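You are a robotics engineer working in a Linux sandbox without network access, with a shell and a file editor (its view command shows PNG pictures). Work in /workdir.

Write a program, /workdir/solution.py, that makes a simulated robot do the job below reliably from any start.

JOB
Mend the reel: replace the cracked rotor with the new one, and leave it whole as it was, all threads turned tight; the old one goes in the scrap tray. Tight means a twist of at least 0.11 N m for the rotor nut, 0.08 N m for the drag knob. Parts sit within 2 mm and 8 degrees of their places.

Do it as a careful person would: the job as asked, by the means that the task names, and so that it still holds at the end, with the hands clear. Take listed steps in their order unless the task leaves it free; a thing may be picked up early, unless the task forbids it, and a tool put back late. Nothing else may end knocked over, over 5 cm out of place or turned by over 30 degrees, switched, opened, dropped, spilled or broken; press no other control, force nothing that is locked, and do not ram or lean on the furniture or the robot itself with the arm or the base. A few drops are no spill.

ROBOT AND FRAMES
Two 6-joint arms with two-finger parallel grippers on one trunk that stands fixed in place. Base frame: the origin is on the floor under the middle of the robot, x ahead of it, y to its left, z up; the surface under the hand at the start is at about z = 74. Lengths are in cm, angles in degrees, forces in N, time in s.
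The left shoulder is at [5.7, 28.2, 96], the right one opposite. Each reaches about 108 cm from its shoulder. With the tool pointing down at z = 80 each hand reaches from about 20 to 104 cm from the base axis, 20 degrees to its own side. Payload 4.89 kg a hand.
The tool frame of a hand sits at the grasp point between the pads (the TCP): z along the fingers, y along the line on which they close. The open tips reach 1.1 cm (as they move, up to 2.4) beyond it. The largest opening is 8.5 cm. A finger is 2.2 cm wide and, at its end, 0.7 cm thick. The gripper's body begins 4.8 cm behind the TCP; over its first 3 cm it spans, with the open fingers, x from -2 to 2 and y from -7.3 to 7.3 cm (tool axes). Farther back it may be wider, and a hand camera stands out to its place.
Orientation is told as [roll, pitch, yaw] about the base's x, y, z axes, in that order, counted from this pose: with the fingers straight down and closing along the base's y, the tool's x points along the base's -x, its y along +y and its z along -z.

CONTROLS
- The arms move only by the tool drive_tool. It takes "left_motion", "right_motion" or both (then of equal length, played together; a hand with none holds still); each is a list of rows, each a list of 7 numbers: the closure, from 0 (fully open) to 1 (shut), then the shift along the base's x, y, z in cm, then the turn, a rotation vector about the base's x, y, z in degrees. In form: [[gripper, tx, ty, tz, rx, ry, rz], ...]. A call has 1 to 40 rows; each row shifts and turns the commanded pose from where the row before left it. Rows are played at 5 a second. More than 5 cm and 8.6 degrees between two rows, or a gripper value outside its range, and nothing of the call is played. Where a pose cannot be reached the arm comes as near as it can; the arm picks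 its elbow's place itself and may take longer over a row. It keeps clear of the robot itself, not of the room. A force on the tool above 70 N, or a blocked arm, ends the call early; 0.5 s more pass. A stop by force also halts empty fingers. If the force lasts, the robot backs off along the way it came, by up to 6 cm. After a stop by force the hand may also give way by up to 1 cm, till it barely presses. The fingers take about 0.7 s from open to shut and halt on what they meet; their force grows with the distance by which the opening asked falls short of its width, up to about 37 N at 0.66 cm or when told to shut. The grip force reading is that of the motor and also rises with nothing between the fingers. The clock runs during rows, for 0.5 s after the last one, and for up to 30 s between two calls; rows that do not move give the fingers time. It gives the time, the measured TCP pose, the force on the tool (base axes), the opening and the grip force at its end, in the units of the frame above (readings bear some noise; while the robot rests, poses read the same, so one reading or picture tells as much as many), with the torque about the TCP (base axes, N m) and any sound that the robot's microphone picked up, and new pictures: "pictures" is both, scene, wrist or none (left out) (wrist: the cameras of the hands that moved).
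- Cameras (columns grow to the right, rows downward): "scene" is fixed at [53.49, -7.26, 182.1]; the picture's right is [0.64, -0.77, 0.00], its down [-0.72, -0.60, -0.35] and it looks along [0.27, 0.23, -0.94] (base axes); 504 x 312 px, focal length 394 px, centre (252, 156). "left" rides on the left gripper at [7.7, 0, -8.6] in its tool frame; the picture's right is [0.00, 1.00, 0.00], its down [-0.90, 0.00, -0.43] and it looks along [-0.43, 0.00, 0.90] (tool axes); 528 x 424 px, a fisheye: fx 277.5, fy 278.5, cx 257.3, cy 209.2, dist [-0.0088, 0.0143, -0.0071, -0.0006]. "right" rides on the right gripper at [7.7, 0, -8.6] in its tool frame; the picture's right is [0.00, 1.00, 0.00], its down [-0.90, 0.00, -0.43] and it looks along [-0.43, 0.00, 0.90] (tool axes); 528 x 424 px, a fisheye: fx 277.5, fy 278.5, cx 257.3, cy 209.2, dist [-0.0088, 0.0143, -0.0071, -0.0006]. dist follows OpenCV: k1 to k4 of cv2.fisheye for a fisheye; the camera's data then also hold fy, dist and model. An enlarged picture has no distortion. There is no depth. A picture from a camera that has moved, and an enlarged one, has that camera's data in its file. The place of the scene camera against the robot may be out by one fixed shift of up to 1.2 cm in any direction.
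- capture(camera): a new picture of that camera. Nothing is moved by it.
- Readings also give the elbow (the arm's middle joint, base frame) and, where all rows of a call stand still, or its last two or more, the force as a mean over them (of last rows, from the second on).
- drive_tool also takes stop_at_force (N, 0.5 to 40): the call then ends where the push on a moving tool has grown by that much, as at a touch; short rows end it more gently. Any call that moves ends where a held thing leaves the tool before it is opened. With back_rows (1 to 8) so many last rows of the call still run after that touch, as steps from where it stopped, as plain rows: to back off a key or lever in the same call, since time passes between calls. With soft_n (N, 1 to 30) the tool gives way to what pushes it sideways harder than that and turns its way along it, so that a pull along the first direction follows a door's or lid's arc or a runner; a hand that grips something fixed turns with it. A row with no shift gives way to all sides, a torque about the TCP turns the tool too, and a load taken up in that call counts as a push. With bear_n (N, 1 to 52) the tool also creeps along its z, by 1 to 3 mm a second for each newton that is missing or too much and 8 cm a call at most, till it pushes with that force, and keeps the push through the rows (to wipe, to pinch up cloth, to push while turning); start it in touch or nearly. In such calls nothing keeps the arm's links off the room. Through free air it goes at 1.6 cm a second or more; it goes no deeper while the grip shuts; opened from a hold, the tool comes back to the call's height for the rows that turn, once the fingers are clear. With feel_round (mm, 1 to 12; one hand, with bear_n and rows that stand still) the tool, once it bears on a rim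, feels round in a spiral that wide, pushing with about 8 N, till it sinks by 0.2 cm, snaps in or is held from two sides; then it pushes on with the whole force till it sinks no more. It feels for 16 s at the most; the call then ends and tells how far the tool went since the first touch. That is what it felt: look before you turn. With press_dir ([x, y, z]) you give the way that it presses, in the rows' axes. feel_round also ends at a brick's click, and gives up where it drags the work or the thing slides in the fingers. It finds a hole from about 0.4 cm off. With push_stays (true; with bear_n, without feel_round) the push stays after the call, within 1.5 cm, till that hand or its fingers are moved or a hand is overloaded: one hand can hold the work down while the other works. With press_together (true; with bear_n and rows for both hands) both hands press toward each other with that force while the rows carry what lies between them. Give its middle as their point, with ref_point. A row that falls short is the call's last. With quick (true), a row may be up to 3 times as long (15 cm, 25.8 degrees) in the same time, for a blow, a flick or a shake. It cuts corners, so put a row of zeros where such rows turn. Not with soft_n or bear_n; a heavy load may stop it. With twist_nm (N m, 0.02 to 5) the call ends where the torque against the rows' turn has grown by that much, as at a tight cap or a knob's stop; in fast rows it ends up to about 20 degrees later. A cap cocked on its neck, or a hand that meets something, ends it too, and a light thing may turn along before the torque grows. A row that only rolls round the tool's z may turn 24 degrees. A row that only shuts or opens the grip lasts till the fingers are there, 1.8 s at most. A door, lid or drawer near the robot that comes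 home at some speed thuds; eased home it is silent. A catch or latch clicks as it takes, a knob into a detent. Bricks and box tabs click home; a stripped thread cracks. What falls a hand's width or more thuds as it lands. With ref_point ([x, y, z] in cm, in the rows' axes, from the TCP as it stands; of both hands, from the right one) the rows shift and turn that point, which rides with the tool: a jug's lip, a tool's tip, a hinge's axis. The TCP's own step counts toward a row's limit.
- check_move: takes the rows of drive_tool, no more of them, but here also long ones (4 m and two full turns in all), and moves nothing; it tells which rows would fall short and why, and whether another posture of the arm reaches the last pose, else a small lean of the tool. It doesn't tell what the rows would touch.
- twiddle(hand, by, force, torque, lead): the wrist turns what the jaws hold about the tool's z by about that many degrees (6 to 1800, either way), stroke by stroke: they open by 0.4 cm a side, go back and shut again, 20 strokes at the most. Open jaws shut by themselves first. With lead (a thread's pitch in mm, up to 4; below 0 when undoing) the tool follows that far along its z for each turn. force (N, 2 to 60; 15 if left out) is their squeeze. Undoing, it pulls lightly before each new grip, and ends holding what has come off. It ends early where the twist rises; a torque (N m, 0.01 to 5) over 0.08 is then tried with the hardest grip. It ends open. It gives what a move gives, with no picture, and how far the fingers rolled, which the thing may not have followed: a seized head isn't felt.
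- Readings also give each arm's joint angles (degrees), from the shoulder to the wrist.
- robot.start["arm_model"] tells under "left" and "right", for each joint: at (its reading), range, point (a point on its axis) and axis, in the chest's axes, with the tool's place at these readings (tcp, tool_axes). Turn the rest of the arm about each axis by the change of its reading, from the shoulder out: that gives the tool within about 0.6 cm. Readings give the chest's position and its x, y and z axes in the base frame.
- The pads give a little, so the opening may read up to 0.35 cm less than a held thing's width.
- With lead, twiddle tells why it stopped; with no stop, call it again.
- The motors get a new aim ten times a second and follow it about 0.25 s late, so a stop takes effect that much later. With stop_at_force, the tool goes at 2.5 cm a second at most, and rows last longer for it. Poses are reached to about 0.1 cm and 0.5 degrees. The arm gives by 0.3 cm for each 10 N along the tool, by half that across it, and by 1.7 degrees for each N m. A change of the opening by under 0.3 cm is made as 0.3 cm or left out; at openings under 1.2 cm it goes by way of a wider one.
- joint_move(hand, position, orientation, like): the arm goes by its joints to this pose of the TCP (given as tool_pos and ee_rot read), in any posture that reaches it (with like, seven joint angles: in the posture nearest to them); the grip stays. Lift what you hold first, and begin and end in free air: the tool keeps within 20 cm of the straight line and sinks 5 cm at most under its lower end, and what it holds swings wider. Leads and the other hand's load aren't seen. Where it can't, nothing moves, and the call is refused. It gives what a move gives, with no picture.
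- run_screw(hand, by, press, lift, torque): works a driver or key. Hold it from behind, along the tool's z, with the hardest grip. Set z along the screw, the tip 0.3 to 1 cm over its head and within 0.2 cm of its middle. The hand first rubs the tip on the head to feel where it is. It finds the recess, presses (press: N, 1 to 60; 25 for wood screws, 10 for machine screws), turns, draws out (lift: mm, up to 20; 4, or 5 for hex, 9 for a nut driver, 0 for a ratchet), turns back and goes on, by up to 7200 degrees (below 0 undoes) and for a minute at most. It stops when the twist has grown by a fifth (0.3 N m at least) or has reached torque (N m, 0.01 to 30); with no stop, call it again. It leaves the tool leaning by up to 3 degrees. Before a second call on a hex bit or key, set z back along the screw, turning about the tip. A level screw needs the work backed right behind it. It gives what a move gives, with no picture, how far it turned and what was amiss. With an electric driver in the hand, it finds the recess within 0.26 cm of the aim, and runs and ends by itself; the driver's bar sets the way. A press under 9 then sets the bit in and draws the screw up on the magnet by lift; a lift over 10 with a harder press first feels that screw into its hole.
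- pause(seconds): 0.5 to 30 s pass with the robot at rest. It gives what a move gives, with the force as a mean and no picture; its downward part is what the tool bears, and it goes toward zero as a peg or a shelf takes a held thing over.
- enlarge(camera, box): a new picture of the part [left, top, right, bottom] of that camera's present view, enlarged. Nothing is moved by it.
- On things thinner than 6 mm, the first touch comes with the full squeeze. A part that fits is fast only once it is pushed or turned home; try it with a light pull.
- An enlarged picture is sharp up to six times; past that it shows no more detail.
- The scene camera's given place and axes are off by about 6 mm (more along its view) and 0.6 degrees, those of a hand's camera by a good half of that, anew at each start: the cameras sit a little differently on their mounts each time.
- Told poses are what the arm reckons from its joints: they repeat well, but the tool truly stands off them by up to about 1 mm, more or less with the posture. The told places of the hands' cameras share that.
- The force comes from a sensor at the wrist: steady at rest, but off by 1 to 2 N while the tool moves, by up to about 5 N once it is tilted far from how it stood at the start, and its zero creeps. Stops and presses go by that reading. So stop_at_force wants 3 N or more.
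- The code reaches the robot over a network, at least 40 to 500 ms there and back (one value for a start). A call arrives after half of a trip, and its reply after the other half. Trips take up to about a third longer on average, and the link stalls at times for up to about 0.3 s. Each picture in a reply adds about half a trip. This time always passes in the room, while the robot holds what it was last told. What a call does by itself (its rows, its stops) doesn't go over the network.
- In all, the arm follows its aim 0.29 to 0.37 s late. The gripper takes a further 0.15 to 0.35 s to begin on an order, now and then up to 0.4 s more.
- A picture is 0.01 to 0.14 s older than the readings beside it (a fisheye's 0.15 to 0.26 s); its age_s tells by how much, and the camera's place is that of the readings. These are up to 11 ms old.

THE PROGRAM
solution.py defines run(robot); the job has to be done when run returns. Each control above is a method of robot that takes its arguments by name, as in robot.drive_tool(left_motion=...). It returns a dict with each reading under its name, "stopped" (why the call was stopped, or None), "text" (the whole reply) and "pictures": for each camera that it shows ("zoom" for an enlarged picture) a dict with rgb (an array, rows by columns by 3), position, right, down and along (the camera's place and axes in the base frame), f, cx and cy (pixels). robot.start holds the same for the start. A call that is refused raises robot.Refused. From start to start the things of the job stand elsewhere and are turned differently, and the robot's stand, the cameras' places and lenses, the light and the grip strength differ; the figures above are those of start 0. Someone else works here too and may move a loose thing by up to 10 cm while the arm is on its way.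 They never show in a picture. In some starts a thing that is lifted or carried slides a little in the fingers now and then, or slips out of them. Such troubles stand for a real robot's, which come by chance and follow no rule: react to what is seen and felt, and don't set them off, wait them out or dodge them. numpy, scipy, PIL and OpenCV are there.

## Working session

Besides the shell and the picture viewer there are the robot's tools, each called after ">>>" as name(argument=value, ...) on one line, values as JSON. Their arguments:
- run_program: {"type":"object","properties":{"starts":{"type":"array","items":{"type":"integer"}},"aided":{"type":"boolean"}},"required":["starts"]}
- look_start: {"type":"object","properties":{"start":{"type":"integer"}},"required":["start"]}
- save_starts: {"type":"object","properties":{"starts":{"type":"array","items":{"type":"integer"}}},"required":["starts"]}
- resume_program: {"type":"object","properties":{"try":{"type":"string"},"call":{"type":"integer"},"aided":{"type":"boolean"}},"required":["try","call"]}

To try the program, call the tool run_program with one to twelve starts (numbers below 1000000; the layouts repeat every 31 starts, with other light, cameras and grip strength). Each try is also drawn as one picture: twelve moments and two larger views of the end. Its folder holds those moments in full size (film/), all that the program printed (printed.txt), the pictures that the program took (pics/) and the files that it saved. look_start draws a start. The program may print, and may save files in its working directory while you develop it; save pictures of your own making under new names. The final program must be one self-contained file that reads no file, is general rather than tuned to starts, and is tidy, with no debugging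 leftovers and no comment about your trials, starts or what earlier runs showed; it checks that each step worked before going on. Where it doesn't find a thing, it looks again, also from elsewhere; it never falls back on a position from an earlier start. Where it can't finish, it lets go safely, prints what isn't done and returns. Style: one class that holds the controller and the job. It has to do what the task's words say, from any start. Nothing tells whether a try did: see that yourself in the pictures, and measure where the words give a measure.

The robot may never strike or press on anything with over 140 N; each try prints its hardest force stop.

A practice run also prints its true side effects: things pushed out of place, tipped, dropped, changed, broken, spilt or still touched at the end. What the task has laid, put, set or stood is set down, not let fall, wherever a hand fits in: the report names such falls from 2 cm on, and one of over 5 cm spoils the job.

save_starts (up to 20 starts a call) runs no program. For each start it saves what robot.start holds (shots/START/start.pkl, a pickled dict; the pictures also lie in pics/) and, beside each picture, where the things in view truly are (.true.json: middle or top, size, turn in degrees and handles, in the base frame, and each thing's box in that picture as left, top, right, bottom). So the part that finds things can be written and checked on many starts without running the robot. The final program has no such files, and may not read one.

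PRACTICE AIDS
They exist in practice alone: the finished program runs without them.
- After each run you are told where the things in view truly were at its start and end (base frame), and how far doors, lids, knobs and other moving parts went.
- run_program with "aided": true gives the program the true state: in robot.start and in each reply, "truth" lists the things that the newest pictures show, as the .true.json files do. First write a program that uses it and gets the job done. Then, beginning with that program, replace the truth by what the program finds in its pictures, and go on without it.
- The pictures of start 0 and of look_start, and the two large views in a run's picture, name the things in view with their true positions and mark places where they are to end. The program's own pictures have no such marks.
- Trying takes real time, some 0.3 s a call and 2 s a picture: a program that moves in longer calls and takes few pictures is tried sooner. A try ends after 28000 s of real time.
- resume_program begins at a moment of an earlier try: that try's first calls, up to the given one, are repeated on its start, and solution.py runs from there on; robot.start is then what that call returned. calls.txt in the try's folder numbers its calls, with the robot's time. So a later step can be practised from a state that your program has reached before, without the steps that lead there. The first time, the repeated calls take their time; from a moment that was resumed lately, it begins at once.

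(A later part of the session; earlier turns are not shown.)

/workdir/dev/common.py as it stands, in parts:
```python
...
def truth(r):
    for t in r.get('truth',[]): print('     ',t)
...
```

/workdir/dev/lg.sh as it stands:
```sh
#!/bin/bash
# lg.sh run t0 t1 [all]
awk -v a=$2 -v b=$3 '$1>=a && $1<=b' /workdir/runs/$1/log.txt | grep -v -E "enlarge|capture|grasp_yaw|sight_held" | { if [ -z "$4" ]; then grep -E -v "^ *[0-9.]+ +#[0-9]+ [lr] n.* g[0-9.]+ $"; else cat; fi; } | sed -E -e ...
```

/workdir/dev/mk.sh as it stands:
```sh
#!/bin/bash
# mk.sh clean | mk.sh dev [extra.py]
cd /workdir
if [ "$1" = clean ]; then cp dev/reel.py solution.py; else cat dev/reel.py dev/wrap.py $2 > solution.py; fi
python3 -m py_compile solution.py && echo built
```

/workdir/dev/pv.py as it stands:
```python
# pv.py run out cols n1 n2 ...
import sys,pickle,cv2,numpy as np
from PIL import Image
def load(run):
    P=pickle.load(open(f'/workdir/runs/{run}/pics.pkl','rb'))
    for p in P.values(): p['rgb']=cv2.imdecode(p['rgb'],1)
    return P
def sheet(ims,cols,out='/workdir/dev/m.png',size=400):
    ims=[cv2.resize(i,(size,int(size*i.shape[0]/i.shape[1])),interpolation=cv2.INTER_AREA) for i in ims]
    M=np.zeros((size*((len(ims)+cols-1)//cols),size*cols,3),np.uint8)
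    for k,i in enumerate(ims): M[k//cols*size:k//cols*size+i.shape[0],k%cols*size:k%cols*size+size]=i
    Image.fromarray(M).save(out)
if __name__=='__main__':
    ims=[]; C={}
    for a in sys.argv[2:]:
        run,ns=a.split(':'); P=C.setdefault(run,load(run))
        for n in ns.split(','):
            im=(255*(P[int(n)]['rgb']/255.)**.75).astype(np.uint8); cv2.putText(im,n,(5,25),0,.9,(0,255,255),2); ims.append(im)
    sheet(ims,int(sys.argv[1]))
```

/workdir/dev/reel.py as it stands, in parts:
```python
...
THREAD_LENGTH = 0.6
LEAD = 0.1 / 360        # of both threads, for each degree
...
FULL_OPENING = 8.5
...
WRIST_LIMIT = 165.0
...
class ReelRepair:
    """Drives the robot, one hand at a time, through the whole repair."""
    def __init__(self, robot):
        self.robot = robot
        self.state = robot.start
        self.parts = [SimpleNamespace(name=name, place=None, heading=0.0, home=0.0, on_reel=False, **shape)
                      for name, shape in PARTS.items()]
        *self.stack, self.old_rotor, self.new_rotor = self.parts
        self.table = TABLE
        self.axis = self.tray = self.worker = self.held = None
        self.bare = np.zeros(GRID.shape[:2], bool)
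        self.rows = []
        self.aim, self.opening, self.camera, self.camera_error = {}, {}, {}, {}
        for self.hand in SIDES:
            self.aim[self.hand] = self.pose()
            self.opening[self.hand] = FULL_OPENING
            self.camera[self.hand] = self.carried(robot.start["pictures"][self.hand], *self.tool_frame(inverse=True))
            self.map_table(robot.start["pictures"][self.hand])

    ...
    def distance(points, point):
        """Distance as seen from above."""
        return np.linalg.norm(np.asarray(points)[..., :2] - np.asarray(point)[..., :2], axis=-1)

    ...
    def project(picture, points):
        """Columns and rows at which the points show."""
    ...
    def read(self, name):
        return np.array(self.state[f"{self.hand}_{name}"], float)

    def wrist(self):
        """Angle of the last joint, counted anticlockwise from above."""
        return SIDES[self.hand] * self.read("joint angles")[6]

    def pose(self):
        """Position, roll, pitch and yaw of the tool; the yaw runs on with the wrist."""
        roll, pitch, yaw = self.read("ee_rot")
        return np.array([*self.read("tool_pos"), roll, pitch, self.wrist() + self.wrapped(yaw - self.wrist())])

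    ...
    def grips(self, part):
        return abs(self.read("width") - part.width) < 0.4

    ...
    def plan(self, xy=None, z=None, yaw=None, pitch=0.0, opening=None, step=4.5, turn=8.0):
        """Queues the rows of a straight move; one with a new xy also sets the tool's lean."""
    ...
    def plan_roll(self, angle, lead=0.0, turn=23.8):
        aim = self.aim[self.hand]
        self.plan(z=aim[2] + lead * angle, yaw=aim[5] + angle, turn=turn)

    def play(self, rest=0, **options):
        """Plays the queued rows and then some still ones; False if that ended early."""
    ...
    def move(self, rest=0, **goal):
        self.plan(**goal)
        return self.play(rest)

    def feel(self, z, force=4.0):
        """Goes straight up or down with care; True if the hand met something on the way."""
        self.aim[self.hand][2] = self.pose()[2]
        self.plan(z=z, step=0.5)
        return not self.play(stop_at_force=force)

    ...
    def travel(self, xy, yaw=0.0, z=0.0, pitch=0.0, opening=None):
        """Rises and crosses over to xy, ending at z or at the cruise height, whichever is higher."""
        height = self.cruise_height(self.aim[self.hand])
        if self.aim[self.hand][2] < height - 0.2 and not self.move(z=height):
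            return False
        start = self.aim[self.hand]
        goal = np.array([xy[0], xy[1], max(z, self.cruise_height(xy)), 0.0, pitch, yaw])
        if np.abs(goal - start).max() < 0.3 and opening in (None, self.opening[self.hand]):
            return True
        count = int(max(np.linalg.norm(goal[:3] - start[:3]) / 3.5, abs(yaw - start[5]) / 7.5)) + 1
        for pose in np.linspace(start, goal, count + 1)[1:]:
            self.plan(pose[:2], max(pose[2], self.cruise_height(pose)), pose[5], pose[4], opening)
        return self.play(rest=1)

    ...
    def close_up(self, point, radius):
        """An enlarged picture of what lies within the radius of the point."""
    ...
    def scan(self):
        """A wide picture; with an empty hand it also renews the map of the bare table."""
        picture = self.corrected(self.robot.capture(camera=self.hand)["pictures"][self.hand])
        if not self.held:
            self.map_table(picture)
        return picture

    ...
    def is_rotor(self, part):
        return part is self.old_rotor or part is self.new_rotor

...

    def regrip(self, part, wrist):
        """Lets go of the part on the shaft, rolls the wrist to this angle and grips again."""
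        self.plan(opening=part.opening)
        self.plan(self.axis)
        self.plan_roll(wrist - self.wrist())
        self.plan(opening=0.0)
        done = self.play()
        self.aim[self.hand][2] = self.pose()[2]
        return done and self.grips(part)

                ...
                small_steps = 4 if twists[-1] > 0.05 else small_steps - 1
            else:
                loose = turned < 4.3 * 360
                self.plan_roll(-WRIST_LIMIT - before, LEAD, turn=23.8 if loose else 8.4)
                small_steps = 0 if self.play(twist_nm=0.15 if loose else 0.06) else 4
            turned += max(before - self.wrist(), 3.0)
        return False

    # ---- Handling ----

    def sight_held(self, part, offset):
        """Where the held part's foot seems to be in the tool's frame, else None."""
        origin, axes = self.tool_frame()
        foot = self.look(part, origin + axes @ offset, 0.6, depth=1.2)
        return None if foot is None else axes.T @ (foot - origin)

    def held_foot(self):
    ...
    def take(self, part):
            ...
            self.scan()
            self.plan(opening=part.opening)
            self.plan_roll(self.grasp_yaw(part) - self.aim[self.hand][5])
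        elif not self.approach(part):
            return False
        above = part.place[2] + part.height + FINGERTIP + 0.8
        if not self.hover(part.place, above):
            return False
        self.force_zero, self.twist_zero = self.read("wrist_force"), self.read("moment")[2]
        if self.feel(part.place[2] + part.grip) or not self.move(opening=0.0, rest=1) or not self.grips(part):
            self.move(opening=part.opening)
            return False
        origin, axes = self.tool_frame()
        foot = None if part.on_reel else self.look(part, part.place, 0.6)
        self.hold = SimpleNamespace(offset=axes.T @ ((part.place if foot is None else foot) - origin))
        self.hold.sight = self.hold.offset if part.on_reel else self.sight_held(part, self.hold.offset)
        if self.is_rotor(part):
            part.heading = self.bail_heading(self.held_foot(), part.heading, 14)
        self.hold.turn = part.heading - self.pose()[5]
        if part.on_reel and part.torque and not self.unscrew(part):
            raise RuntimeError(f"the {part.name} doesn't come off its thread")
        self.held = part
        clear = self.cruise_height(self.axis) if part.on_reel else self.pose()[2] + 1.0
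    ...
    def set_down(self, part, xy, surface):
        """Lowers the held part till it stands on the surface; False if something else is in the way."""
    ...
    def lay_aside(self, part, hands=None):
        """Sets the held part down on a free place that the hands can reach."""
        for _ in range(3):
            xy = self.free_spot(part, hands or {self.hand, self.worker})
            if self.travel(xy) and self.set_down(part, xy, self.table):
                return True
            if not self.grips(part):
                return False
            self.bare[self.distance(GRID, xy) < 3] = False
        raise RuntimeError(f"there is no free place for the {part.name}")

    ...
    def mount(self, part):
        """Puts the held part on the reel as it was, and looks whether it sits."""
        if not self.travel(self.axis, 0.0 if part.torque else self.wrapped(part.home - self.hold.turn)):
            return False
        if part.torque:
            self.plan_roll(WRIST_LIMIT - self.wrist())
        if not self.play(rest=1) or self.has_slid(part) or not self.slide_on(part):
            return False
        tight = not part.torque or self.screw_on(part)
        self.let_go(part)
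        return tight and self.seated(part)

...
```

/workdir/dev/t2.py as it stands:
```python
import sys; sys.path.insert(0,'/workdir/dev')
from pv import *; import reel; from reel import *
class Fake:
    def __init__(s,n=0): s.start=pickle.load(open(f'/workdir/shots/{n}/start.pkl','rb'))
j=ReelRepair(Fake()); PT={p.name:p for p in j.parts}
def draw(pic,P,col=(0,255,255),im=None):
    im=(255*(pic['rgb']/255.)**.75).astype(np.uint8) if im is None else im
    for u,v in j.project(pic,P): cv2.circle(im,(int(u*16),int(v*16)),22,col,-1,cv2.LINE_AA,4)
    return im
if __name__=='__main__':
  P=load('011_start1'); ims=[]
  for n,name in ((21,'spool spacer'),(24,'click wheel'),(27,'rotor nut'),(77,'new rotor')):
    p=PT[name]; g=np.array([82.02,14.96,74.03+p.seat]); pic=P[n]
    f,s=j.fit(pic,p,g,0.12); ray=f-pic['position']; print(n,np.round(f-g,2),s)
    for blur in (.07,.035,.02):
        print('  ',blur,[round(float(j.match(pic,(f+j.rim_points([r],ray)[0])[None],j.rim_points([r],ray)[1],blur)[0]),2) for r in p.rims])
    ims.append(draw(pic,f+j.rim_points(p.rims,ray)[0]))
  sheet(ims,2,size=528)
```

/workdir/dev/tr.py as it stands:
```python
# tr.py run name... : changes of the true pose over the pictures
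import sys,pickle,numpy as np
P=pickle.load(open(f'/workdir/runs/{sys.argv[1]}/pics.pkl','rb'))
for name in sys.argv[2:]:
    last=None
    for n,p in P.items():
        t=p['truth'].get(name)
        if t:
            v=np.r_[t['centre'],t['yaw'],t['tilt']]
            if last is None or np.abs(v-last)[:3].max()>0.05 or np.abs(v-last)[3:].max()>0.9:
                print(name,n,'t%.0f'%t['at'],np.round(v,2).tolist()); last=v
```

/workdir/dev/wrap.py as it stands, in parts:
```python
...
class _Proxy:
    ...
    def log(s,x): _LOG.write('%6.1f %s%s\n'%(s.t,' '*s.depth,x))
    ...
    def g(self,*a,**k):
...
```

```bash
cd /workdir; sed -n 505,535p dev/reel.py; W=150 dev/lg.sh 012_start8 135 260 all | cut -c1-150 | head -70
```

```text
        self.plan(opening=0.0)
        done = self.play()
        self.aim[self.hand][2] = self.pose()[2]
        return done and self.grips(part)

    def unscrew(self, part):
        """Turns the gripped part stroke by stroke till a light pull lifts it."""
        height = part.place[2] + part.grip
        for stroke in range(12):
            if not self.regrip(part, -WRIST_LIMIT):
                return False
            self.plan_roll(2 * WRIST_LIMIT, LEAD)
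            height = min(height + 2 * WRIST_LIMIT * LEAD, self.table + part.seat + THREAD_LENGTH + part.grip)
            self.plan(z=self.aim[self.hand][2] + 0.25)
            self.play(rest=3)
            if self.read("wrist_force")[2] - self.force_zero[2] > -2.0 and not self.feel(height + 1.2, force=8):
                return True
            self.plan(z=height - 0.04)
        self.play()
        return False

    def screw_on(self, part):
        """Turns the part down its thread, at last in small steps, till it takes its torque."""
        turned, small_steps, twists = 0.0, 0, [0.0]
        self.move(z=self.aim[self.hand][2] - 0.1)
        while turned < 12 * 360:
            if self.wrist() < 8 - WRIST_LIMIT and not self.regrip(part, WRIST_LIMIT):
                return False
            before = self.wrist()
            if small_steps:
                self.plan_roll(-3.0, LEAD)
 135.0 #58 l n2 p[65.86,12.16,79.49] e[0.0,-0.07,-0.05] r[0.0,0.2,-0.4] F[-0.4,-0.5,0.1] Mz0.0 w5.05 g0.1 
 137.1 #59 l n7 sf4.0 p[65.81,12.18,76.48] e[-0.05,-0.05,0.09] r[0.0,0.2,-0.4] F[-0.6,0.1,0.2] Mz0.0 w5.05 g0.1 
 139.3 #60 l n2 p[65.81,12.18,76.5] e[-0.05,-0.05,0.11] r[0.0,0.2,-0.4] F[-0.7,0.0,0.5] Mz-0.01 w3.75 g39.4 
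 139.3 < fit (drag knob,[65.86,12.23,73.99],0.60) -> ([65.87,12.19,73.99],0.43) T drag knob [65.8,12.1] z74.0 hd174.0 tilt0
 139.3 < fit (drag knob,[65.87,12.19,73.99],0.60) {depth=1.20} -> ([66.03,12.22,73.71],0.57) T drag knob [65.8,12.1] z74.0 hd174.0 tilt0
 141.3 #63 l n3 sf10 p[65.86,12.16,77.41] e[0.0,-0.07,-0.09] r[0.0,0.2,-0.4] F[-0.7,0.3,-0.8] Mz-0.01 w3.75 g39.3 
 141.3 < take -> True {offset=[-0.07,0.01,2.51],sight=[-0.23,0.04,2.79],turn=0.30}
 141.3 > mount (drag knob) 
 142.6 #64 l n3 p[65.84,12.23,87.91] e[-0.02,0.0,-0.07] r[0.0,0.3,-0.4] F[-0.5,0.1,-0.5] Mz0.0 w3.75 g39.4 
 145.4 #65 l n10 p[87.0,15.11,97.89] e[-0.03,0.02,-0.1] r[0.0,0.2,-0.4] F[-0.5,0.2,-0.3] Mz0.0 w3.75 g40.1 
 147.7 #66 l n8 p[86.99,15.1,97.89] e[-0.04,0.01,-0.1] r[0.1,0.2,155.8] F[-0.8,-0.1,-0.5] Mz0.0 w3.75 g40.0 
 147.7 > has_slid (drag knob) 
 147.7 < fit (drag knob,[86.93,15.11,95.38],0.60) {depth=1.20} -> ([86.83,15.16,95.14],0.50) T drag knob [87.0,15.0] z95.4 hd330.0 tilt0
 147.7 < has_slid -> False 
 147.7 > slide_on (drag knob) 
 149.0 #68 l n1 p[87.11,15.06,96.57] e[0.02,-0.02,-0.03] r[0.1,0.2,155.7] F[-0.6,0.0,0.2] Mz0.0 w3.75 g39.4 
 150.2 #69 l n2 p[87.0,15.06,96.26] e[-0.09,-0.02,-0.04] r[0.1,0.2,155.7] F[-0.1,-0.5,-0.2] Mz0.0 w3.75 g39.3 
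 151.7 #70 l n3 sf5 p[87.03,15.07,95.58] e[-0.06,-0.01,0.48] r[0.1,0.2,155.7] F[-0.1,-0.1,0.6] Mz0.0 w3.75 g39.8 stop 3  FORCE
 151.7 < slide_on -> True 
 151.7 > screw_on (drag knob) 
 152.7 #71 l n1 p[87.03,15.07,95.58] e[0.0,0.0,0.1] r[0.1,0.2,155.7] F[-0.2,0.1,2.6] Mz0.0 w3.75 g39.2 
 156.2 #72 l n14 {'twist_nm': 0.15} p[87.03,15.06,95.47] e[0.0,-0.01,0.08] r[0.0,0.3,-174.4] F[-0.8,-0.1,4.6] Mz0.02 w3.75 g39.5 
 162.1 #73 l n17 p[87.0,15.07,95.29] e[-0.03,-0.02,-0.1] r[0.1,-0.2,156.1] F[-0.4,-0.1,0.7] Mz0.0 w3.75 g40.0 
 165.7 #74 l n14 {'twist_nm': 0.15} p[87.01,15.06,95.21] e[-0.02,-0.03,0.01] r[0.1,-0.3,-174.6] F[-0.4,-0.1,0.3] Mz0.01 w3.75 g40.2 
 172.0 #75 l n17 p[87.02,15.06,95.18] e[-0.01,-0.03,-0.02] r[0.1,-0.3,155.7] F[-0.8,0.3,-0.2] Mz-0.01 w3.75 g39.5 
 175.5 #76 l n14 {'twist_nm': 0.15} p[87.0,15.07,95.08] e[-0.03,-0.02,-0.01] r[0.1,-0.3,-174.5] F[-0.2,0.2,2.5] Mz0.01 w3.75 g39.3 
 181.5 #77 l n17 p[86.99,15.07,95.06] e[-0.04,-0.02,-0.03] r[0.0,-0.3,156.0] F[-0.5,-0.7,0.3] Mz0.01 w3.75 g39.9 
 185.0 #78 l n14 {'twist_nm': 0.15} p[87.01,15.06,94.97] e[-0.02,-0.03,0.0] r[0.0,-0.3,-174.6] F[-0.4,-0.1,2.9] Mz0.0 w3.75 g39.8 
 190.9 #79 l n17 p[87.01,15.07,94.91] e[-0.02,-0.02,-0.06] r[0.1,-0.2,155.9] F[-0.5,-0.2,0.0] Mz0.0 w3.75 g39.7 
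 194.5 #80 l n14 {'twist_nm': 0.15} p[87.04,15.06,94.8] e[0.01,-0.03,-0.02] r[0.0,-0.2,-174.7] F[-0.9,0.7,3.1] Mz0.01 w3.75 g39.6 
 200.0 #81 l n17 p[87.03,15.06,94.77] e[0.0,-0.03,-0.05] r[0.1,-0.2,156.0] F[-0.9,-1.4,0.2] Mz0.01 w3.75 g39.7 
 209.6 #82 l n40 {'twist_nm': 0.06} p[87.01,15.05,94.69] e[-0.02,-0.04,0.01] r[0.1,-0.2,-174.4] F[-1.0,0.0,-2.2] Mz-0.03 w3.73 g39.9 
 215.8 #83 l n17 p[87.04,15.06,94.88] e[0.01,-0.03,0.2] r[0.1,-0.2,155.5] F[-1.3,-2.0,0.1] Mz-0.01 w3.75 g40.0 
 221.4 #84 l n40 {'twist_nm': 0.06} p[87.01,15.06,94.83] e[-0.02,-0.03,0.04] r[0.1,-0.2,-5.3] F[0.1,0.7,0.3] Mz-0.09 w3.75 g40.5 stop 22  TWIST
 223.2 #85 l n1 p[87.01,15.06,94.83] e[0.0,0.0,0.0] r[0.1,-0.2,-7.9] F[-0.1,0.0,1.9] Mz0.09 w3.75 g39.8 
 224.2 #86 l n1 p[87.01,15.07,94.83] e[0.0,0.01,0.0] r[0.1,-0.2,-10.8] F[0.2,0.0,2.4] Mz0.12 w3.75 g39.9 
 225.1 #87 l n1 p[87.01,15.07,94.83] e[0.0,0.01,0.0] r[0.1,-0.2,-14.0] F[-0.4,-0.1,2.2] Mz0.14 w3.75 g40.1 
 226.0 #88 l n1 p[87.01,15.07,94.83] e[0.0,0.01,0.0] r[0.1,-0.2,-16.9] F[-0.3,-0.3,2.1] Mz0.14 w3.75 g39.4 
 227.0 #89 l n1 p[87.01,15.07,94.83] e[0.0,0.01,0.0] r[0.1,-0.2,-20.2] F[0.0,0.0,2.2] Mz0.15 w3.75 g40.0 
 228.0 #90 l n1 p[87.01,15.07,94.83] e[0.0,0.01,0.0] r[0.1,-0.2,-22.1] F[0.4,0.1,2.3] Mz0.65 w3.75 g40.0 
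 228.0 < screw_on -> True 
 229.3 #91 l n1 p[87.01,15.06,94.73] e[0.0,0.0,-0.09] r[0.1,-0.2,-23.1] F[-0.4,0.2,-0.3] Mz0.0 w5.05 g0.0 
 230.5 #92 l n2 p[87.01,15.06,97.88] e[0.0,0.0,-0.11] r[0.1,-0.2,-23.1] F[-0.5,0.6,-0.3] Mz0.0 w5.05 g0.0 
 230.5 > seated (drag knob) 
 230.5 > find_on_shaft (drag knob) 
 232.2 #93 l n5 p[87.01,15.05,97.88] e[-0.02,-0.04,-0.11] r[0.1,-0.2,-0.1] F[-0.1,0.0,0.0] Mz-0.01 w8.53 g0.1 
 232.2 < fit (drag knob,[87.03,15.09,92.49],0.20) -> ([87.06,15.09,92.49],0.54) T drag knob [87.0,15.0] z92.5 hd329.0 tilt0
 232.2 < find_on_shaft -> True 
 232.2 < seated -> True 
 232.2 < mount -> True 
 232.2 < transfer -> None 
 232.2 > withdraw () 
 233.5 #95 l n1 p[87.01,15.06,97.89] e[0.0,0.01,0.01] r[0.1,-0.2,-0.2] F[-0.1,0.0,-0.2] Mz-0.01 w8.53 g0.0 
 237.5 #96 l n16 p[47.98,46.0,110.04] e[-0.02,0.0,0.05] r[0.1,0.0,0.3] F[-0.3,-0.2,-0.3] Mz-0.01 w8.53 g0.1 
 237.5 < withdraw -> None 
```

```bash
cd /workdir; W=150 dev/lg.sh 012_start5 144 198 all | cut -c1-150 | head -40; grep -l twiddle dev/*.py; cat runs/012_start5/printed.txt
```

```text
 146.2 #69 r n9 p[82.03,-5.01,97.99] e[0.02,0.03,0.04] r[-0.1,0.0,-178.6] F[0.5,0.8,0.0] Mz-0.02 w3.76 g27.7 
 146.2 > has_slid (drag knob) 
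 146.2 < fit (drag knob,[82.03,-5.0,95.64],0.60) {depth=1.20} -> ([81.92,-5.06,95.48],0.64) T drag knob [82.0,-5.0] z95.7 hd247.0 tilt0
 146.2 < has_slid -> False 
 146.2 > slide_on (drag knob) 
 147.4 #71 r n1 p[82.06,-5.04,96.42] e[0.05,0.01,0.02] r[-0.1,0.0,-178.1] F[0.3,0.5,0.5] Mz0.0 w3.76 g28.4 
 148.5 #72 r n2 p[81.96,-5.1,96.1] e[-0.05,-0.05,0.0] r[-0.1,0.0,-178.1] F[0.1,0.3,0.4] Mz-0.02 w3.76 g27.1 
 149.9 #73 r n3 sf5 p[81.97,-5.04,95.36] e[-0.04,0.01,0.46] r[-0.1,-0.1,-178.1] F[0.3,0.8,1.0] Mz0.01 w3.76 g27.3 stop 3  FORCE
 149.9 < slide_on -> True 
 149.9 > screw_on (drag knob) 
 150.8 #74 r n1 p[81.97,-5.04,95.36] e[0.0,0.0,0.1] r[-0.1,0.0,-178.1] F[0.4,0.4,3.0] Mz0.0 w3.76 g26.8 
 154.5 #75 r n14 {'twist_nm': 0.15} p[81.98,-5.05,95.29] e[0.01,-0.01,0.12] r[-0.1,0.0,-148.5] F[0.3,0.5,3.6] Mz0.0 w3.76 g27.9 
 159.8 #76 r n17 p[82.01,-5.04,95.15] e[0.0,-0.0,-0.02] r[0.0,0.1,-178.1] F[0.1,0.7,0.2] Mz0.02 w3.76 g27.8 
 163.4 #77 r n14 {'twist_nm': 0.15} p[82.03,-5.02,95.08] e[0.02,0.02,0.02] r[-0.1,0.0,-148.4] F[-0.1,0.9,3.1] Mz-0.01 w3.76 g27.7 
 168.9 #78 r n17 p[82.02,-5.02,95.04] e[0.01,0.02,-0.02] r[0.1,0.0,-178.1] F[-0.1,0.6,0.3] Mz0.01 w3.76 g28.4 
 172.4 #79 r n14 {'twist_nm': 0.15} p[81.99,-5.04,94.91] e[-0.02,-0.0,-0.04] r[0.0,0.0,-148.4] F[-0.1,1.4,2.6] Mz0.01 w3.76 g27.8 
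 178.3 #80 r n17 p[82.02,-5.04,94.88] e[0.01,-0.0,-0.07] r[0.1,0.1,-177.7] F[0.3,0.6,0.1] Mz-0.02 w3.76 g27.9 
 181.8 #81 r n14 {'twist_nm': 0.15} p[82.02,-5.02,94.8] e[0.01,0.02,0.01] r[0.1,0.1,-148.5] F[0.2,1.4,2.8] Mz0.01 w3.76 g28.1 
 188.0 #82 r n17 p[82.03,-5.05,94.74] e[0.02,-0.01,-0.05] r[0.0,0.1,-177.9] F[0.2,1.4,0.2] Mz-0.01 w3.8 g27.1 
 191.5 #83 r n14 {'twist_nm': 0.15} p[82.03,-5.02,94.66] e[0.02,0.02,0.01] r[0.0,0.1,-148.4] F[0.0,1.1,2.8] Mz-0.03 w3.8 g28.1 
 197.4 #84 r n17 p[82.02,-5.03,94.59] e[0.01,0.01,-0.06] r[0.0,-0.1,-177.9] F[-2.0,2.4,0.1] Mz-0.01 w3.76 g27.7 
dev/e3.py
sim time 333.6 calls 217
```

```bash
cd /workdir; for r in 011_start1 011_start3 012_start5; do echo == $r; grep -n "held thing left" runs/$r/log.txt | cut -d: -f1 | while read n; do sed -n "$((n-7)),$((n))p" runs/$r/log.txt | grep -E "^ *[0-9.]+ +#[0-9]+ [lr] n" | tail -4 | cut -c1-230; echo; done; done
```

```text
== 011_start1
 280.3    #121 l n18  p[82.0, 14.94, 91.02] e[-0.02, -0.02, 0.35] r[0.1, 0.0, 154.7] F[-0.1, -0.1, -0.5] Mz-0.01 w2.39 g34.9 
 281.4    #122 l n2 {'stop_at_force': 8} p[81.98, 14.95, 91.99] e[-0.04, -0.01, 0.37] r[0.1, 0.0, 154.7] F[0.1, -0.4, -0.3] Mz-0.01 w2.39 g34.5 
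 284.7   #123 l n13 {'stop_at_force': 10} p[82.0, 14.96, 98.37] e[-0.02, -0.0, 0.34] r[0.1, 0.0, 154.7] F[0.2, 0.0, -0.1] Mz-0.01 w2.39 g34.8 
 289.5   #124 l n22  p[81.17, 33.68, 92.16] e[-0.08, -0.32, 0.92] r[0.1, 0.5, 3.2] F[-0.1, 0.3, 0.2] Mz0.01 w0.0 g25.7 heard: thud | stopped in row 21 (left hand): the held thing left the tool; the commanded pose is now the measur

 312.6   #143 l n3 {'stop_at_force': 10} p[81.33, 32.18, 77.73] e[-0.0, 0.04, 0.07] r[0.3, -0.1, 0.1] F[-0.1, 0.3, -0.3] Mz0.01 w2.48 g34.4 
 314.1   #144 l n4  p[81.31, 32.18, 93.74] e[-0.02, 0.04, -0.0] r[0.3, -0.1, 0.1] F[0.3, 0.3, -0.1] Mz-0.01 w0.0 g26.4 heard: thud | stopped in row 4 (left hand): the held thing left the tool; the commanded pose is now the measure

== 011_start3
 124.3    #49 r n18  p[82.01, -4.99, 96.11] e[0.04, -0.01, 0.31] r[-0.1, -0.2, -178.3] F[-0.3, 0.1, -1.4] Mz0.0 w3.81 g43.4 
 125.6    #50 r n2 {'stop_at_force': 8} p[81.98, -4.99, 97.04] e[0.01, -0.01, 0.29] r[-0.1, -0.2, -178.3] F[-0.1, 0.3, -0.8] Mz-0.01 w3.81 g43.3 
 127.1   #51 r n3 {'stop_at_force': 10} p[81.98, -4.99, 98.33] e[0.01, -0.01, 0.32] r[-0.1, -0.2, -178.3] F[0.6, 0.1, -1.1] Mz0.0 w3.81 g43.0 
 130.8   #52 r n26  p[68.68, -5.43, 98.33] e[9.93, 0.32, 12.88] r[-0.4, -0.1, 77.8] F[0.7, 0.5, -0.9] Mz0.0 w1.5 g2.0 heard: thud | stopped in row 15 (right hand): the held thing left the tool; the commanded pose is now the measur

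== 012_start5
 114.6   #46 r n3 {'stop_at_force': 10} p[82.01, -5.04, 97.99] e[0.0, -0.0, 0.04] r[0.0, 0.0, -178.2] F[0.2, 0.5, -0.9] Mz-0.05 w3.8 g27.2 
 120.6   #47 r n26  p[62.0, -5.07, 89.77] e[0.0, -0.07, -0.01] r[-0.1, 0.0, 0.1] F[0.8, 0.6, 0.1] Mz-0.01 w3.8 g27.8 
 121.5    #48 r n2  p[62.03, -5.08, 83.41] e[0.03, -0.08, -0.0] r[-0.3, 0.3, -0.4] F[0.7, 0.7, 0.1] Mz0.0 w1.23 g1.5 heard: thud | stopped in row 2 (right hand): the held thing left the tool; the commanded pose is now the measured
```

```bash
cd /workdir; python3 dev/tr.py 011_start3 "drag knob"; python3 dev/tr.py 011_start1 "rotor nut" "cracked rotor" rotor spool; python3 - <<'E'
import sys; sys.path.insert(0,'/workdir/dev')
from pv import *
P=load('011_start1'); print([(n,p['rgb'].shape[:2],round(p['pose'][2])) for n,p in P.items() if p['rgb'].shape[:2]==(424,528)])
E
```

```text
drag knob 1 t5 [82.0, -5.0, 93.7, -90.0, 0.0]
drag knob 16 t136 [64.5, -8.3, 75.2, -35.0, 143.0]
rotor nut 19 t155 [82.0, 15.0, 87.7, -90.0, 0.0]
rotor nut 29 t294 [81.3, 32.2, 74.5, -87.0, 0.0]
rotor nut 36 t318 [81.4, 32.7, 74.5, -43.0, 0.0]
rotor nut 41 t335 [81.4, 32.8, 74.5, -43.0, 0.0]
rotor nut 43 t350 [89.2, 33.5, 74.5, -43.0, 0.0]
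cracked rotor 1 t5 [80.7, 15.0, 86.3, -90.0, 0.0]
cracked rotor 47 t384 [58.6, 0.8, 77.1, -175.0, 0.0]
cracked rotor 59 t413 [81.7, -18.7, 85.1, -178.0, 0.0]
cracked rotor 60 t423 [81.3, -18.7, 77.5, -178.0, 0.0]
rotor 1 t5 [79.3, 48.2, 77.1, 159.0, 0.0]
rotor 69 t448 [80.5, 14.9, 97.3, -91.0, 0.0]
rotor 70 t461 [80.7, 14.9, 86.3, -91.0, 0.0]
rotor 76 t483 [80.8, 14.8, 97.3, -90.0, 0.0]
rotor 77 t497 [80.7, 15.0, 86.3, -90.0, 0.0]
spool 1 t5 [82.0, 15.0, 89.2, -90.0, 0.0]
spool 17 t138 [82.0, 15.0, 89.2, -90.0, 1.0]
spool 19 t155 [70.7, 32.5, 77.1, -90.0, 0.0]
[(1, (424, 528), 110), (3, (424, 528), 110), (5, (424, 528), 110), (13, (424, 528), 98), (16, (424, 528), 98), (20, (424, 528), 98), (23, (424, 528), 98), (26, (424, 528), 98), (29, (424, 528), 96), (31, (424, 528), 95), (36, (424, 528), 96), (38, (424, 528), 95), (43, (424, 528), 98), (47, (424, 528), 90), (59, (424, 528), 88), (61, (424, 528), 93), (62, (424, 528), 90), (72, (424, 528), 98), (79, (424, 528), 98), (83, (424, 528), 110), (87, (424, 528), 108), (91, (424, 528), 104), (95, (424, 528), 104), (99, (424, 528), 110), (103, (424, 528), 108), (107, (424, 528), 104), (111, (424, 528), 104)]
```

View /workdir/runs/011_start1/film.png

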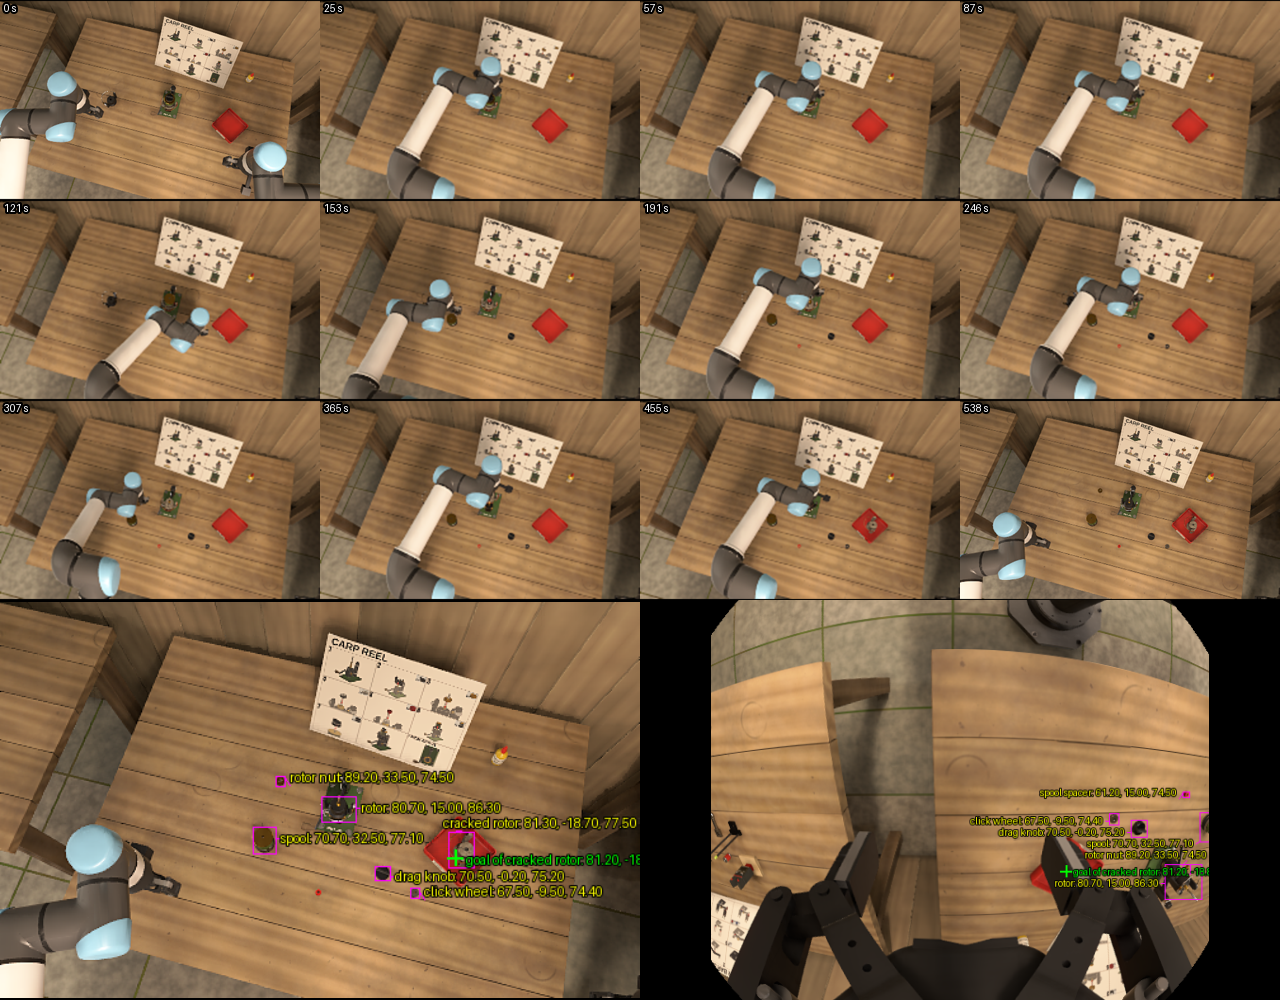

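```bash
cd /workdir; cat > dev/t3.py <<'E'
from t2 import *
P=load('011_start1'); ims=[]
for n in (1,20,87,103):
    pic=P[n]; g=np.stack(np.meshgrid(np.arange(55,105,.1)[::-1],np.arange(-10,40,.1)[::-1],indexing='ij'),-1)
    px=j.project(pic,np.dstack([g,np.full(g.shape[:2],74.5)])).astype(np.float32)
    im=cv2.remap(pic['rgb'],px,None,cv2.INTER_CUBIC); im=(255*(im/255.)**.7).astype(np.uint8)
    for k in range(0,500,50):
        cv2.line(im,(k,0),(k,8),(255,255,0)); cv2.line(im,(0,k),(8,k),(255,255,0)); cv2.putText(im,str(105-k//10),(10,k+4),0,.35,(255,255,0)); cv2.putText(im,str(40-k//10),(k-6,20),0,.35,(255,255,0))
    ims.append(im)
sheet(ims,2,size=500)
E
cd dev; python3 t3.py
```

```text
(no output)
```

View /workdir/dev/m.png

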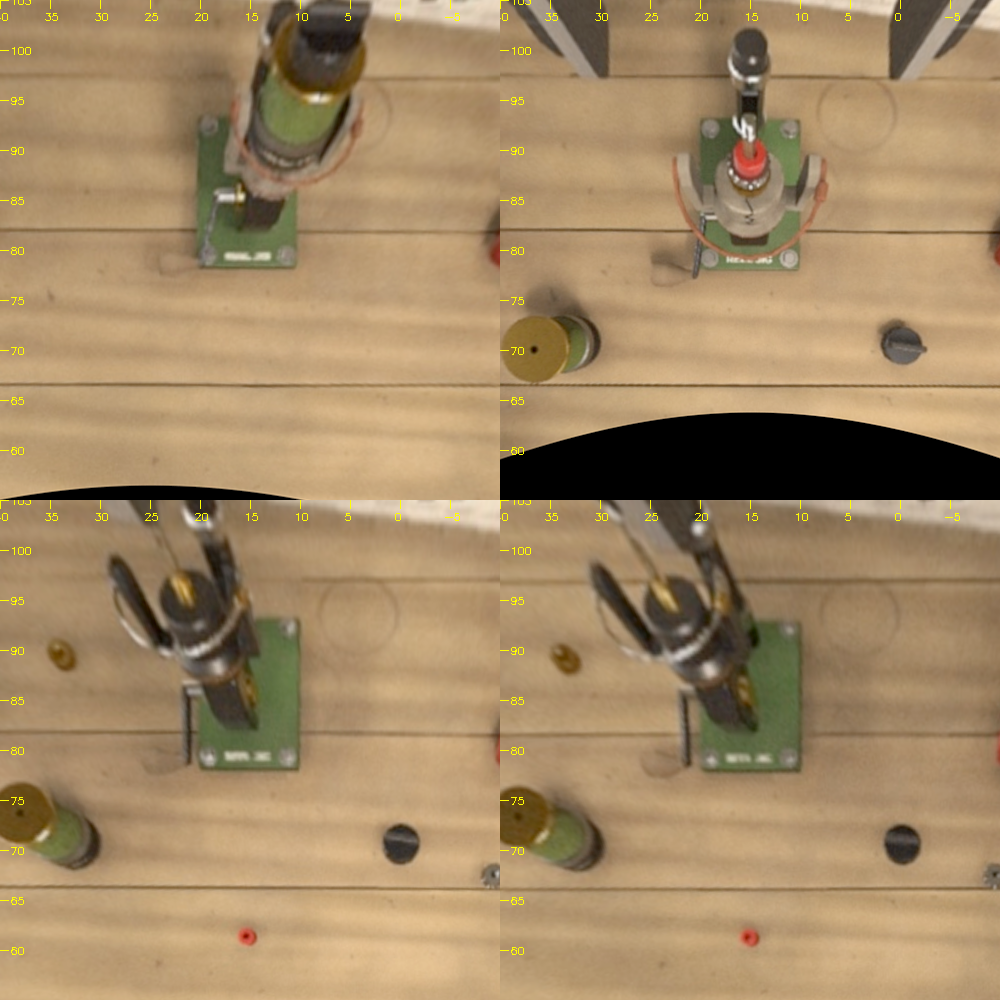

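```bash
cd /workdir; git init -q dev 2>/dev/null; (cd dev; git add reel.py wrap.py >/dev/null; git -c user.name=x -c user.email=x@x commit -qm base); python3 - <<'E'
s=open('/workdir/dev/reel.py').read()
a=s.index('    def regrip(self'); b=s.index('    # ---- Handling ----')
s=s[:a]+'''    def regrip(self, part, wrist, raised):
        """Lets go of the part, which is so far above its seat, rolls the wrist to this angle and grips again."""
        self.plan(opening=part.opening)
        self.plan(self.axis, self.table + part.seat + np.clip(raised, 0, THREAD_LENGTH) + part.grip)
        self.plan_roll(wrist - self.wrist())
        self.plan(opening=0.0)
        done = self.play()
        self.aim[self.hand][2] = self.pose()[2]
        return done and self.grips(part)

    def unscrew(self, part):
        """Turns the gripped part stroke by stroke till a light pull lifts it."""
        raised = part.place[2] - self.table - part.seat
        for _ in range(12):
            if not self.regrip(part, -WRIST_LIMIT, raised):
                return False
            self.plan_roll(2 * WRIST_LIMIT, LEAD)
            raised += 2 * WRIST_LIMIT * LEAD
            self.plan(z=self.aim[self.hand][2] + 0.25)
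            self.play(rest=3)
            light = self.read("wrist_force")[2] - self.hold.force > -2.0
            if light and not self.feel(self.pose()[2] + 1.0, force=8):
                return True
        return False

    def screw_on(self, part):
        """Turns the part down its thread: briskly, then slowly, and in small steps till it takes its torque."""
        turned, small_steps, twists = 0.0, 0, []
        self.move(z=self.aim[self.hand][2] - 0.1)
        while turned < 12 * 360:
            if self.wrist() < 8 - WRIST_LIMIT and not self.regrip(part, WRIST_LIMIT, THREAD_LENGTH - turned * LEAD):
                return False
            before, slack = self.wrist(), 0.9 * THREAD_LENGTH / LEAD - turned
            if small_steps:
                self.plan_roll(-2.5, LEAD)
                free = self.play()
            elif slack > 30:
                self.plan_roll(-min(WRIST_LIMIT + before, slack), LEAD)
                free = self.play(twist_nm=0.15)
            else:
                self.plan_roll(-min(WRIST_LIMIT + before, 195), LEAD, turn=5.0)
                free = self.play(twist_nm=0.08)
            turned += max(before - self.wrist(), 2.5)
            twists.append(self.read("moment")[2] - self.hold.twist)
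            if small_steps and (twists[-1] > part.torque or min(twists[-20:]) > 0.6 * part.torque):
                return True
            small_steps = 4 if twists[-1] > 0.06 or not free else max(small_steps - 1, 0)
        return False

'''+s[b:]
s=s.replace('''        self.force_zero, self.twist_zero = self.read("wrist_force"), self.read("moment")[2]
        if self.feel(part.place[2] + part.grip) or''','''        unloaded = self.read("wrist_force")[2]
        if self.feel(part.place[2] + part.grip) or''')
s=s.replace("self.hold = SimpleNamespace(offset=axes.T @ ((part.place if foot is None else foot) - origin))","self.hold = SimpleNamespace(offset=axes.T @ ((part.place if foot is None else foot) - origin), force=unloaded)")
s=s.replace('''        self.force_zero, self.twist_zero = self.read("wrist_force"), self.read("moment")[2]
        for _ in range(4):''','''        self.hold.twist = self.read("moment")[2]
        for _ in range(4):''')
s=s.replace("self.axis = self.tray = self.worker = self.held = None","self.axis = self.tray = self.worker = self.held = self.hold = None")
s=s.replace('''            return False
        start = self.aim[self.hand]
        goal = np.array([xy[0]''','''            return False
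        start = self.aim[self.hand]
        if abs(yaw - start[5]) > 45 and abs(start[4]) < 1 and self.distance(start, self.axis) > 14:
            self.plan_roll(yaw - start[5])
            start = self.aim[self.hand]
        goal = np.array([xy[0]''')
s=s.replace('''        if np.abs(goal - start).max() < 0.3 and opening in (None, self.opening[self.hand]):
            return True''','''        if np.abs(goal - start).max() < 0.3 and opening in (None, self.opening[self.hand]):
            return self.play()''')
s=s.replace("if self.travel(xy) and self.set_down(part, xy, self.table):","yaw = 0.0 if self.is_rotor(part) else np.clip(self.aim[self.hand][5], -125, 125)\n            if self.travel(xy, yaw) and self.set_down(part, xy, self.table):")
s=s.replace("if not self.travel(self.axis, 0.0 if part.torque else","if not self.travel(self.axis, 140.0 if part.torque else")
open('/workdir/dev/reel.py','w').write(s)
E
grep -n "force_zero\|twist_zero" dev/reel.py; python3 - <<'E'
import pickle,numpy as np
s=pickle.load(open('/workdir/shots/0/start.pkl','rb'))
for h in ('left','right'):
    m=s['arm_model'][h]; print(h,{k:np.round(v,2).tolist() for k,v in m.items()})
E
grep -E "#[0-9]+ l n" runs/011_start1/log.txt | awk '$1>145 && $1<165' | cut -c1-150
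```

```text
 146.1    #66 l n2  p[70.7, 32.5, 87.28] e[-0.05, 0.0, 0.07] r[-0.1, 0.0, 0.0] F[0.2, 0.5, -0.6] Mz0.01 w5.44 g35.1 
 150.0    #67 l n16 {'stop_at_force': 4.0} p[70.75, 32.51, 80.15] e[0.0, 0.01, 0.74] r[-0.1, 0.0, 0.1] F[-0.4, 0.2, 0.8] Mz0.01 w5.44 g34.7 stopped in
 151.3    #68 l n1  p[70.75, 32.51, 80.15] e[0.0, 0.0, 0.0] r[-0.2, 0.1, 0.1] F[-0.1, 0.0, 0.3] Mz0.01 w7.08 g0.1 
 152.9    #69 l n4  p[70.74, 32.53, 92.63] e[-0.01, 0.02, 0.06] r[-0.2, 0.0, 0.1] F[0.1, -0.1, -0.4] Mz-0.01 w7.08 g0.1 
 155.2 #70 l n8  p[82.01, 14.93, 98.05] e[-0.01, -0.03, 0.02] r[0.1, 0.1, 0.1] F[0.1, 0.3, 0.3] Mz0.0 w8.53 g0.1 
 156.5   #72 l n2  p[82.0, 14.96, 98.05] e[-0.02, -0.0, 0.02] r[0.0, 0.1, 0.1] F[0.4, 0.7, 0.2] Mz0.0 w8.53 g0.0 
 158.9   #74 l n4  p[81.98, 14.97, 93.9] e[-0.04, 0.01, -0.05] r[0.0, 0.1, 0.1] F[0.0, -0.3, 0.1] Mz0.02 w2.96 g0.1 
 160.0   #75 l n2  p[81.98, 14.95, 93.72] e[-0.09, -0.01, 0.07] r[0.0, 0.1, 0.1] F[0.1, 0.1, 0.7] Mz0.02 w2.96 g0.1 
 161.6   #76 l n4 {'stop_at_force': 4.0} p[82.01, 14.96, 92.11] e[-0.06, 0.0, 0.01] r[0.0, 0.1, 0.1] F[0.3, 0.0, 0.3] Mz0.0 w2.96 g0.0 
 163.3   #77 l n2  p[82.01, 14.96, 92.11] e[-0.06, 0.0, 0.01] r[0.0, 0.1, 0.1] F[0.4, 0.1, 0.1] Mz0.01 w1.6 g34.8 bash: git: command not found
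bash: git: command not found
Traceback (most recent call last):
  File "<stdin>", line 4, in <module>
numpy._core._exceptions._UFuncOutputCastingError: Cannot cast ufunc 'multiply' output from dtype('float64') to dtype('bool') with casting rule 'same_kind'
```

```bash
cd /workdir; mkdir -p dev/bak; cp dev/reel.py dev/bak/reel_013.py; python3 - <<'E'
import pickle,numpy as np
s=pickle.load(open('/workdir/shots/0/start.pkl','rb'))
for h in ('left','right'):
    m=s['arm_model'][h]; print(h,m)
E
cat > dev/x2.py <<'E'
_find=ReelRepair.find
def _find2(self,part):
    self.move(z=max(self.aim[self.hand][2], self.table + 22), opening=FULL_OPENING, rest=2); self.scan()
    t=self.robot.truth.get({'new rotor':'rotor'}.get(part.name,part.name))
    self.robot.log(f'LOST {t}')
    if t and t['at']==self.robot.t and t['tilt']>10:
        c=np.array(t['centre'])
        for dx,dy,yaw in ((0,0,0),(0,0,90),(0,0,-90)):
            self.travel(c[:2]+(dx,dy),yaw); self.play(rest=1); self.scan(); self.close_up(c,part.radius+1.5)
    return _find(self,part)
ReelRepair.find=_find2
E
dev/mk.sh dev dev/x2.py
```

```text
left {'at': [1.11, 3.4, 0.01, 82.26, 85.59, 89.93, 1.17], 'range': [[-170.0, 170.0], [-95.0, 112.0], [0.0, 0.0], [2.0, 164.0], [-66.0, 273.0], [-170.0, 170.0], [-175.0, 175.0]], 'point': [[6.0, 42.0, 0.0], [5.73, 28.2, 0.0], [5.73, 28.2, 0.0], [8.51, 41.25, 42.42], [47.59, 40.49, 45.39], [47.34, 27.79, 45.39], [57.33, 27.59, 35.37]], 'axis': [[0.0, 0.0, -1.0], [0.0195, 0.9998, 0.0], [0.0, 0.0, 0.0], [0.0195, 0.9998, 0.0], [-0.0195, -0.9998, 0.0], [0.9998, -0.0195, -0.0013], [0.0013, 0.0012, 1.0]], 'slides': [False, False, False, False, False, False, False], 'tcp': [57.31, 27.57, 21.17], 'tool_axes': [[-1.0, -0.0009, 0.0013], [-0.0009, 1.0, -0.0012], [-0.0013, -0.0012, -1.0]]}
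right {'at': [11.8, 2.05, 0.0, 87.88, 89.91, 89.95, 11.78], 'range': [[-170.0, 170.0], [-95.0, 112.0], [0.0, 0.0], [2.0, 164.0], [-66.0, 273.0], [-170.0, 170.0], [-175.0, 175.0]], 'point': [[6.0, -42.0, 0.0], [3.18, -28.49, 0.0], [3.18, -28.49, 0.0], [7.35, -41.0, 42.47], [45.72, -32.99, 42.52], [43.12, -20.56, 42.52], [52.9, -18.5, 32.52]], 'axis': [[0.0, 0.0, 1.0], [-0.2045, 0.9789, 0.0], [0.0, 0.0, 0.0], [-0.2045, 0.9789, 0.0], [0.2045, -0.9789, 0.0], [-0.9789, -0.2045, 0.0004], [-0.0006, 0.0008, -1.0]], 'slides': [False, False, False, False, False, False, False], 'tcp': [52.89, -18.49, 18.31], 'tool_axes': [[-1.0, -0.0003, 0.0006], [-0.0003, 1.0, 0.0008], [-0.0006, 0.0008, -1.0]]}
built
```

```bash
cd /workdir; sed -i 's/self.travel(self.axis, 140.0 if part.torque/self.travel(self.axis, 125.0 if part.torque/' dev/reel.py; dev/mk.sh dev dev/x2.py
```

```text
built
```

>>> run_program(starts=[8,0,4], aided=true)

```text
start 8: the program ran to its end; ended at 399 s after 194 calls; force stops 0; side effects: none; picture: runs/013_start8/film.png
truly, at the start (base frame, cm): rotor middle [70.5, 26.2, 77.1], turned -163.0 degrees; spool middle [87.0, 15.0, 89.2], turned -90.0 degrees; drag knob middle [87.0, 15.0, 93.7], turned -90.0 degrees; cracked rotor middle [85.7, 15.0, 86.3], turned -90.0 degrees; scrap top [80.3, -4.6, 74.4], turned -53.0 degrees
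truly, at the end (base frame, cm): rotor middle [70.5, 26.2, 77.1], turned -163.0 degrees; click wheel middle [56.5, 8.9, 74.4], turned -90.0 degrees; spool spacer middle [70.9, 4.4, 74.5], turned -90.0 degrees; spool middle [57.3, 19.5, 77.1], turned -90.0 degrees; rotor nut middle [62.6, 2.2, 74.5], turned 29.0 degrees; drag knob middle [65.8, 12.1, 75.2], turned 28.0 degrees; cracked rotor middle [50.2, -6.5, 77.1], turned -176.0 degrees; scrap top [80.3, -4.6, 74.4], turned -53.0 degrees
Stopped: the cracked rotor can't be found. Not done: put the cracked rotor in the tray; fit the new rotor; fit the rotor nut; fit the click wheel; fit the spool spacer; fit the spool; fit the drag knob.
sim time 398.6 calls 194

start 0: the program ran to its end; ended at 870 s after 383 calls; force stops 0; side effects: none; picture: runs/013_start0/film.png
truly, at the start (base frame, cm): rotor middle [88.2, 21.9, 77.1], turned 13.0 degrees; spool middle [82.0, 15.0, 89.2], turned -90.0 degrees; drag knob middle [82.0, 15.0, 93.7], turned -90.0 degrees; cracked rotor middle [80.7, 15.0, 86.3], turned -90.0 degrees; scrap top [89.0, -13.4, 74.4], turned -119.0 degrees
truly, at the end (base frame, cm): rotor middle [80.8, 14.9, 86.3], turned -89.0 degrees; spool middle [82.0, 15.0, 89.2], turned -90.0 degrees; drag knob middle [82.0, 15.0, 93.7], turned 178.0 degrees; cracked rotor middle [89.1, -13.3, 77.5], turned -178.0 degrees; scrap top [89.0, -13.4, 74.4], turned -119.0 degrees
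The reel is mended, and the cracked rotor is in the scrap tray.
sim time 869.4 calls 383

start 4: the program ran to its end; ended at 892 s after 427 calls; force stops 0; side effects: none; picture: runs/013_start4/film.png
truly, at the start (base frame, cm): rotor middle [87.4, 13.3, 77.1], turned 63.0 degrees; spool middle [82.0, 5.0, 89.2], turned -90.0 degrees; drag knob middle [82.0, 5.0, 93.7], turned -90.0 degrees; cracked rotor middle [80.7, 5.0, 86.3], turned -90.0 degrees; scrap top [80.5, -24.3, 74.4], turned -92.0 degrees
truly, at the end (base frame, cm): rotor middle [80.7, 5.0, 86.3], turned -92.0 degrees; click wheel middle [59.1, 14.3, 74.4], turned -110.0 degrees; spool spacer middle [55.7, -1.8, 74.5], turned -90.0 degrees; spool middle [65.0, -5.7, 77.1], turned -96.0 degrees; rotor nut middle [82.0, 5.0, 87.7], turned -177.0 degrees; drag knob middle [62.0, 5.0, 75.2], turned 38.0 degrees; cracked rotor middle [80.5, -24.3, 77.5], turned -180.0 degrees; scrap top [80.5, -24.3, 74.4], turned -92.0 degrees
Stopped: the click wheel could not be moved to its place. Not done: fit the click wheel; fit the spool spacer; fit the spool; fit the drag knob.
sim time 891.6 calls 427
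```

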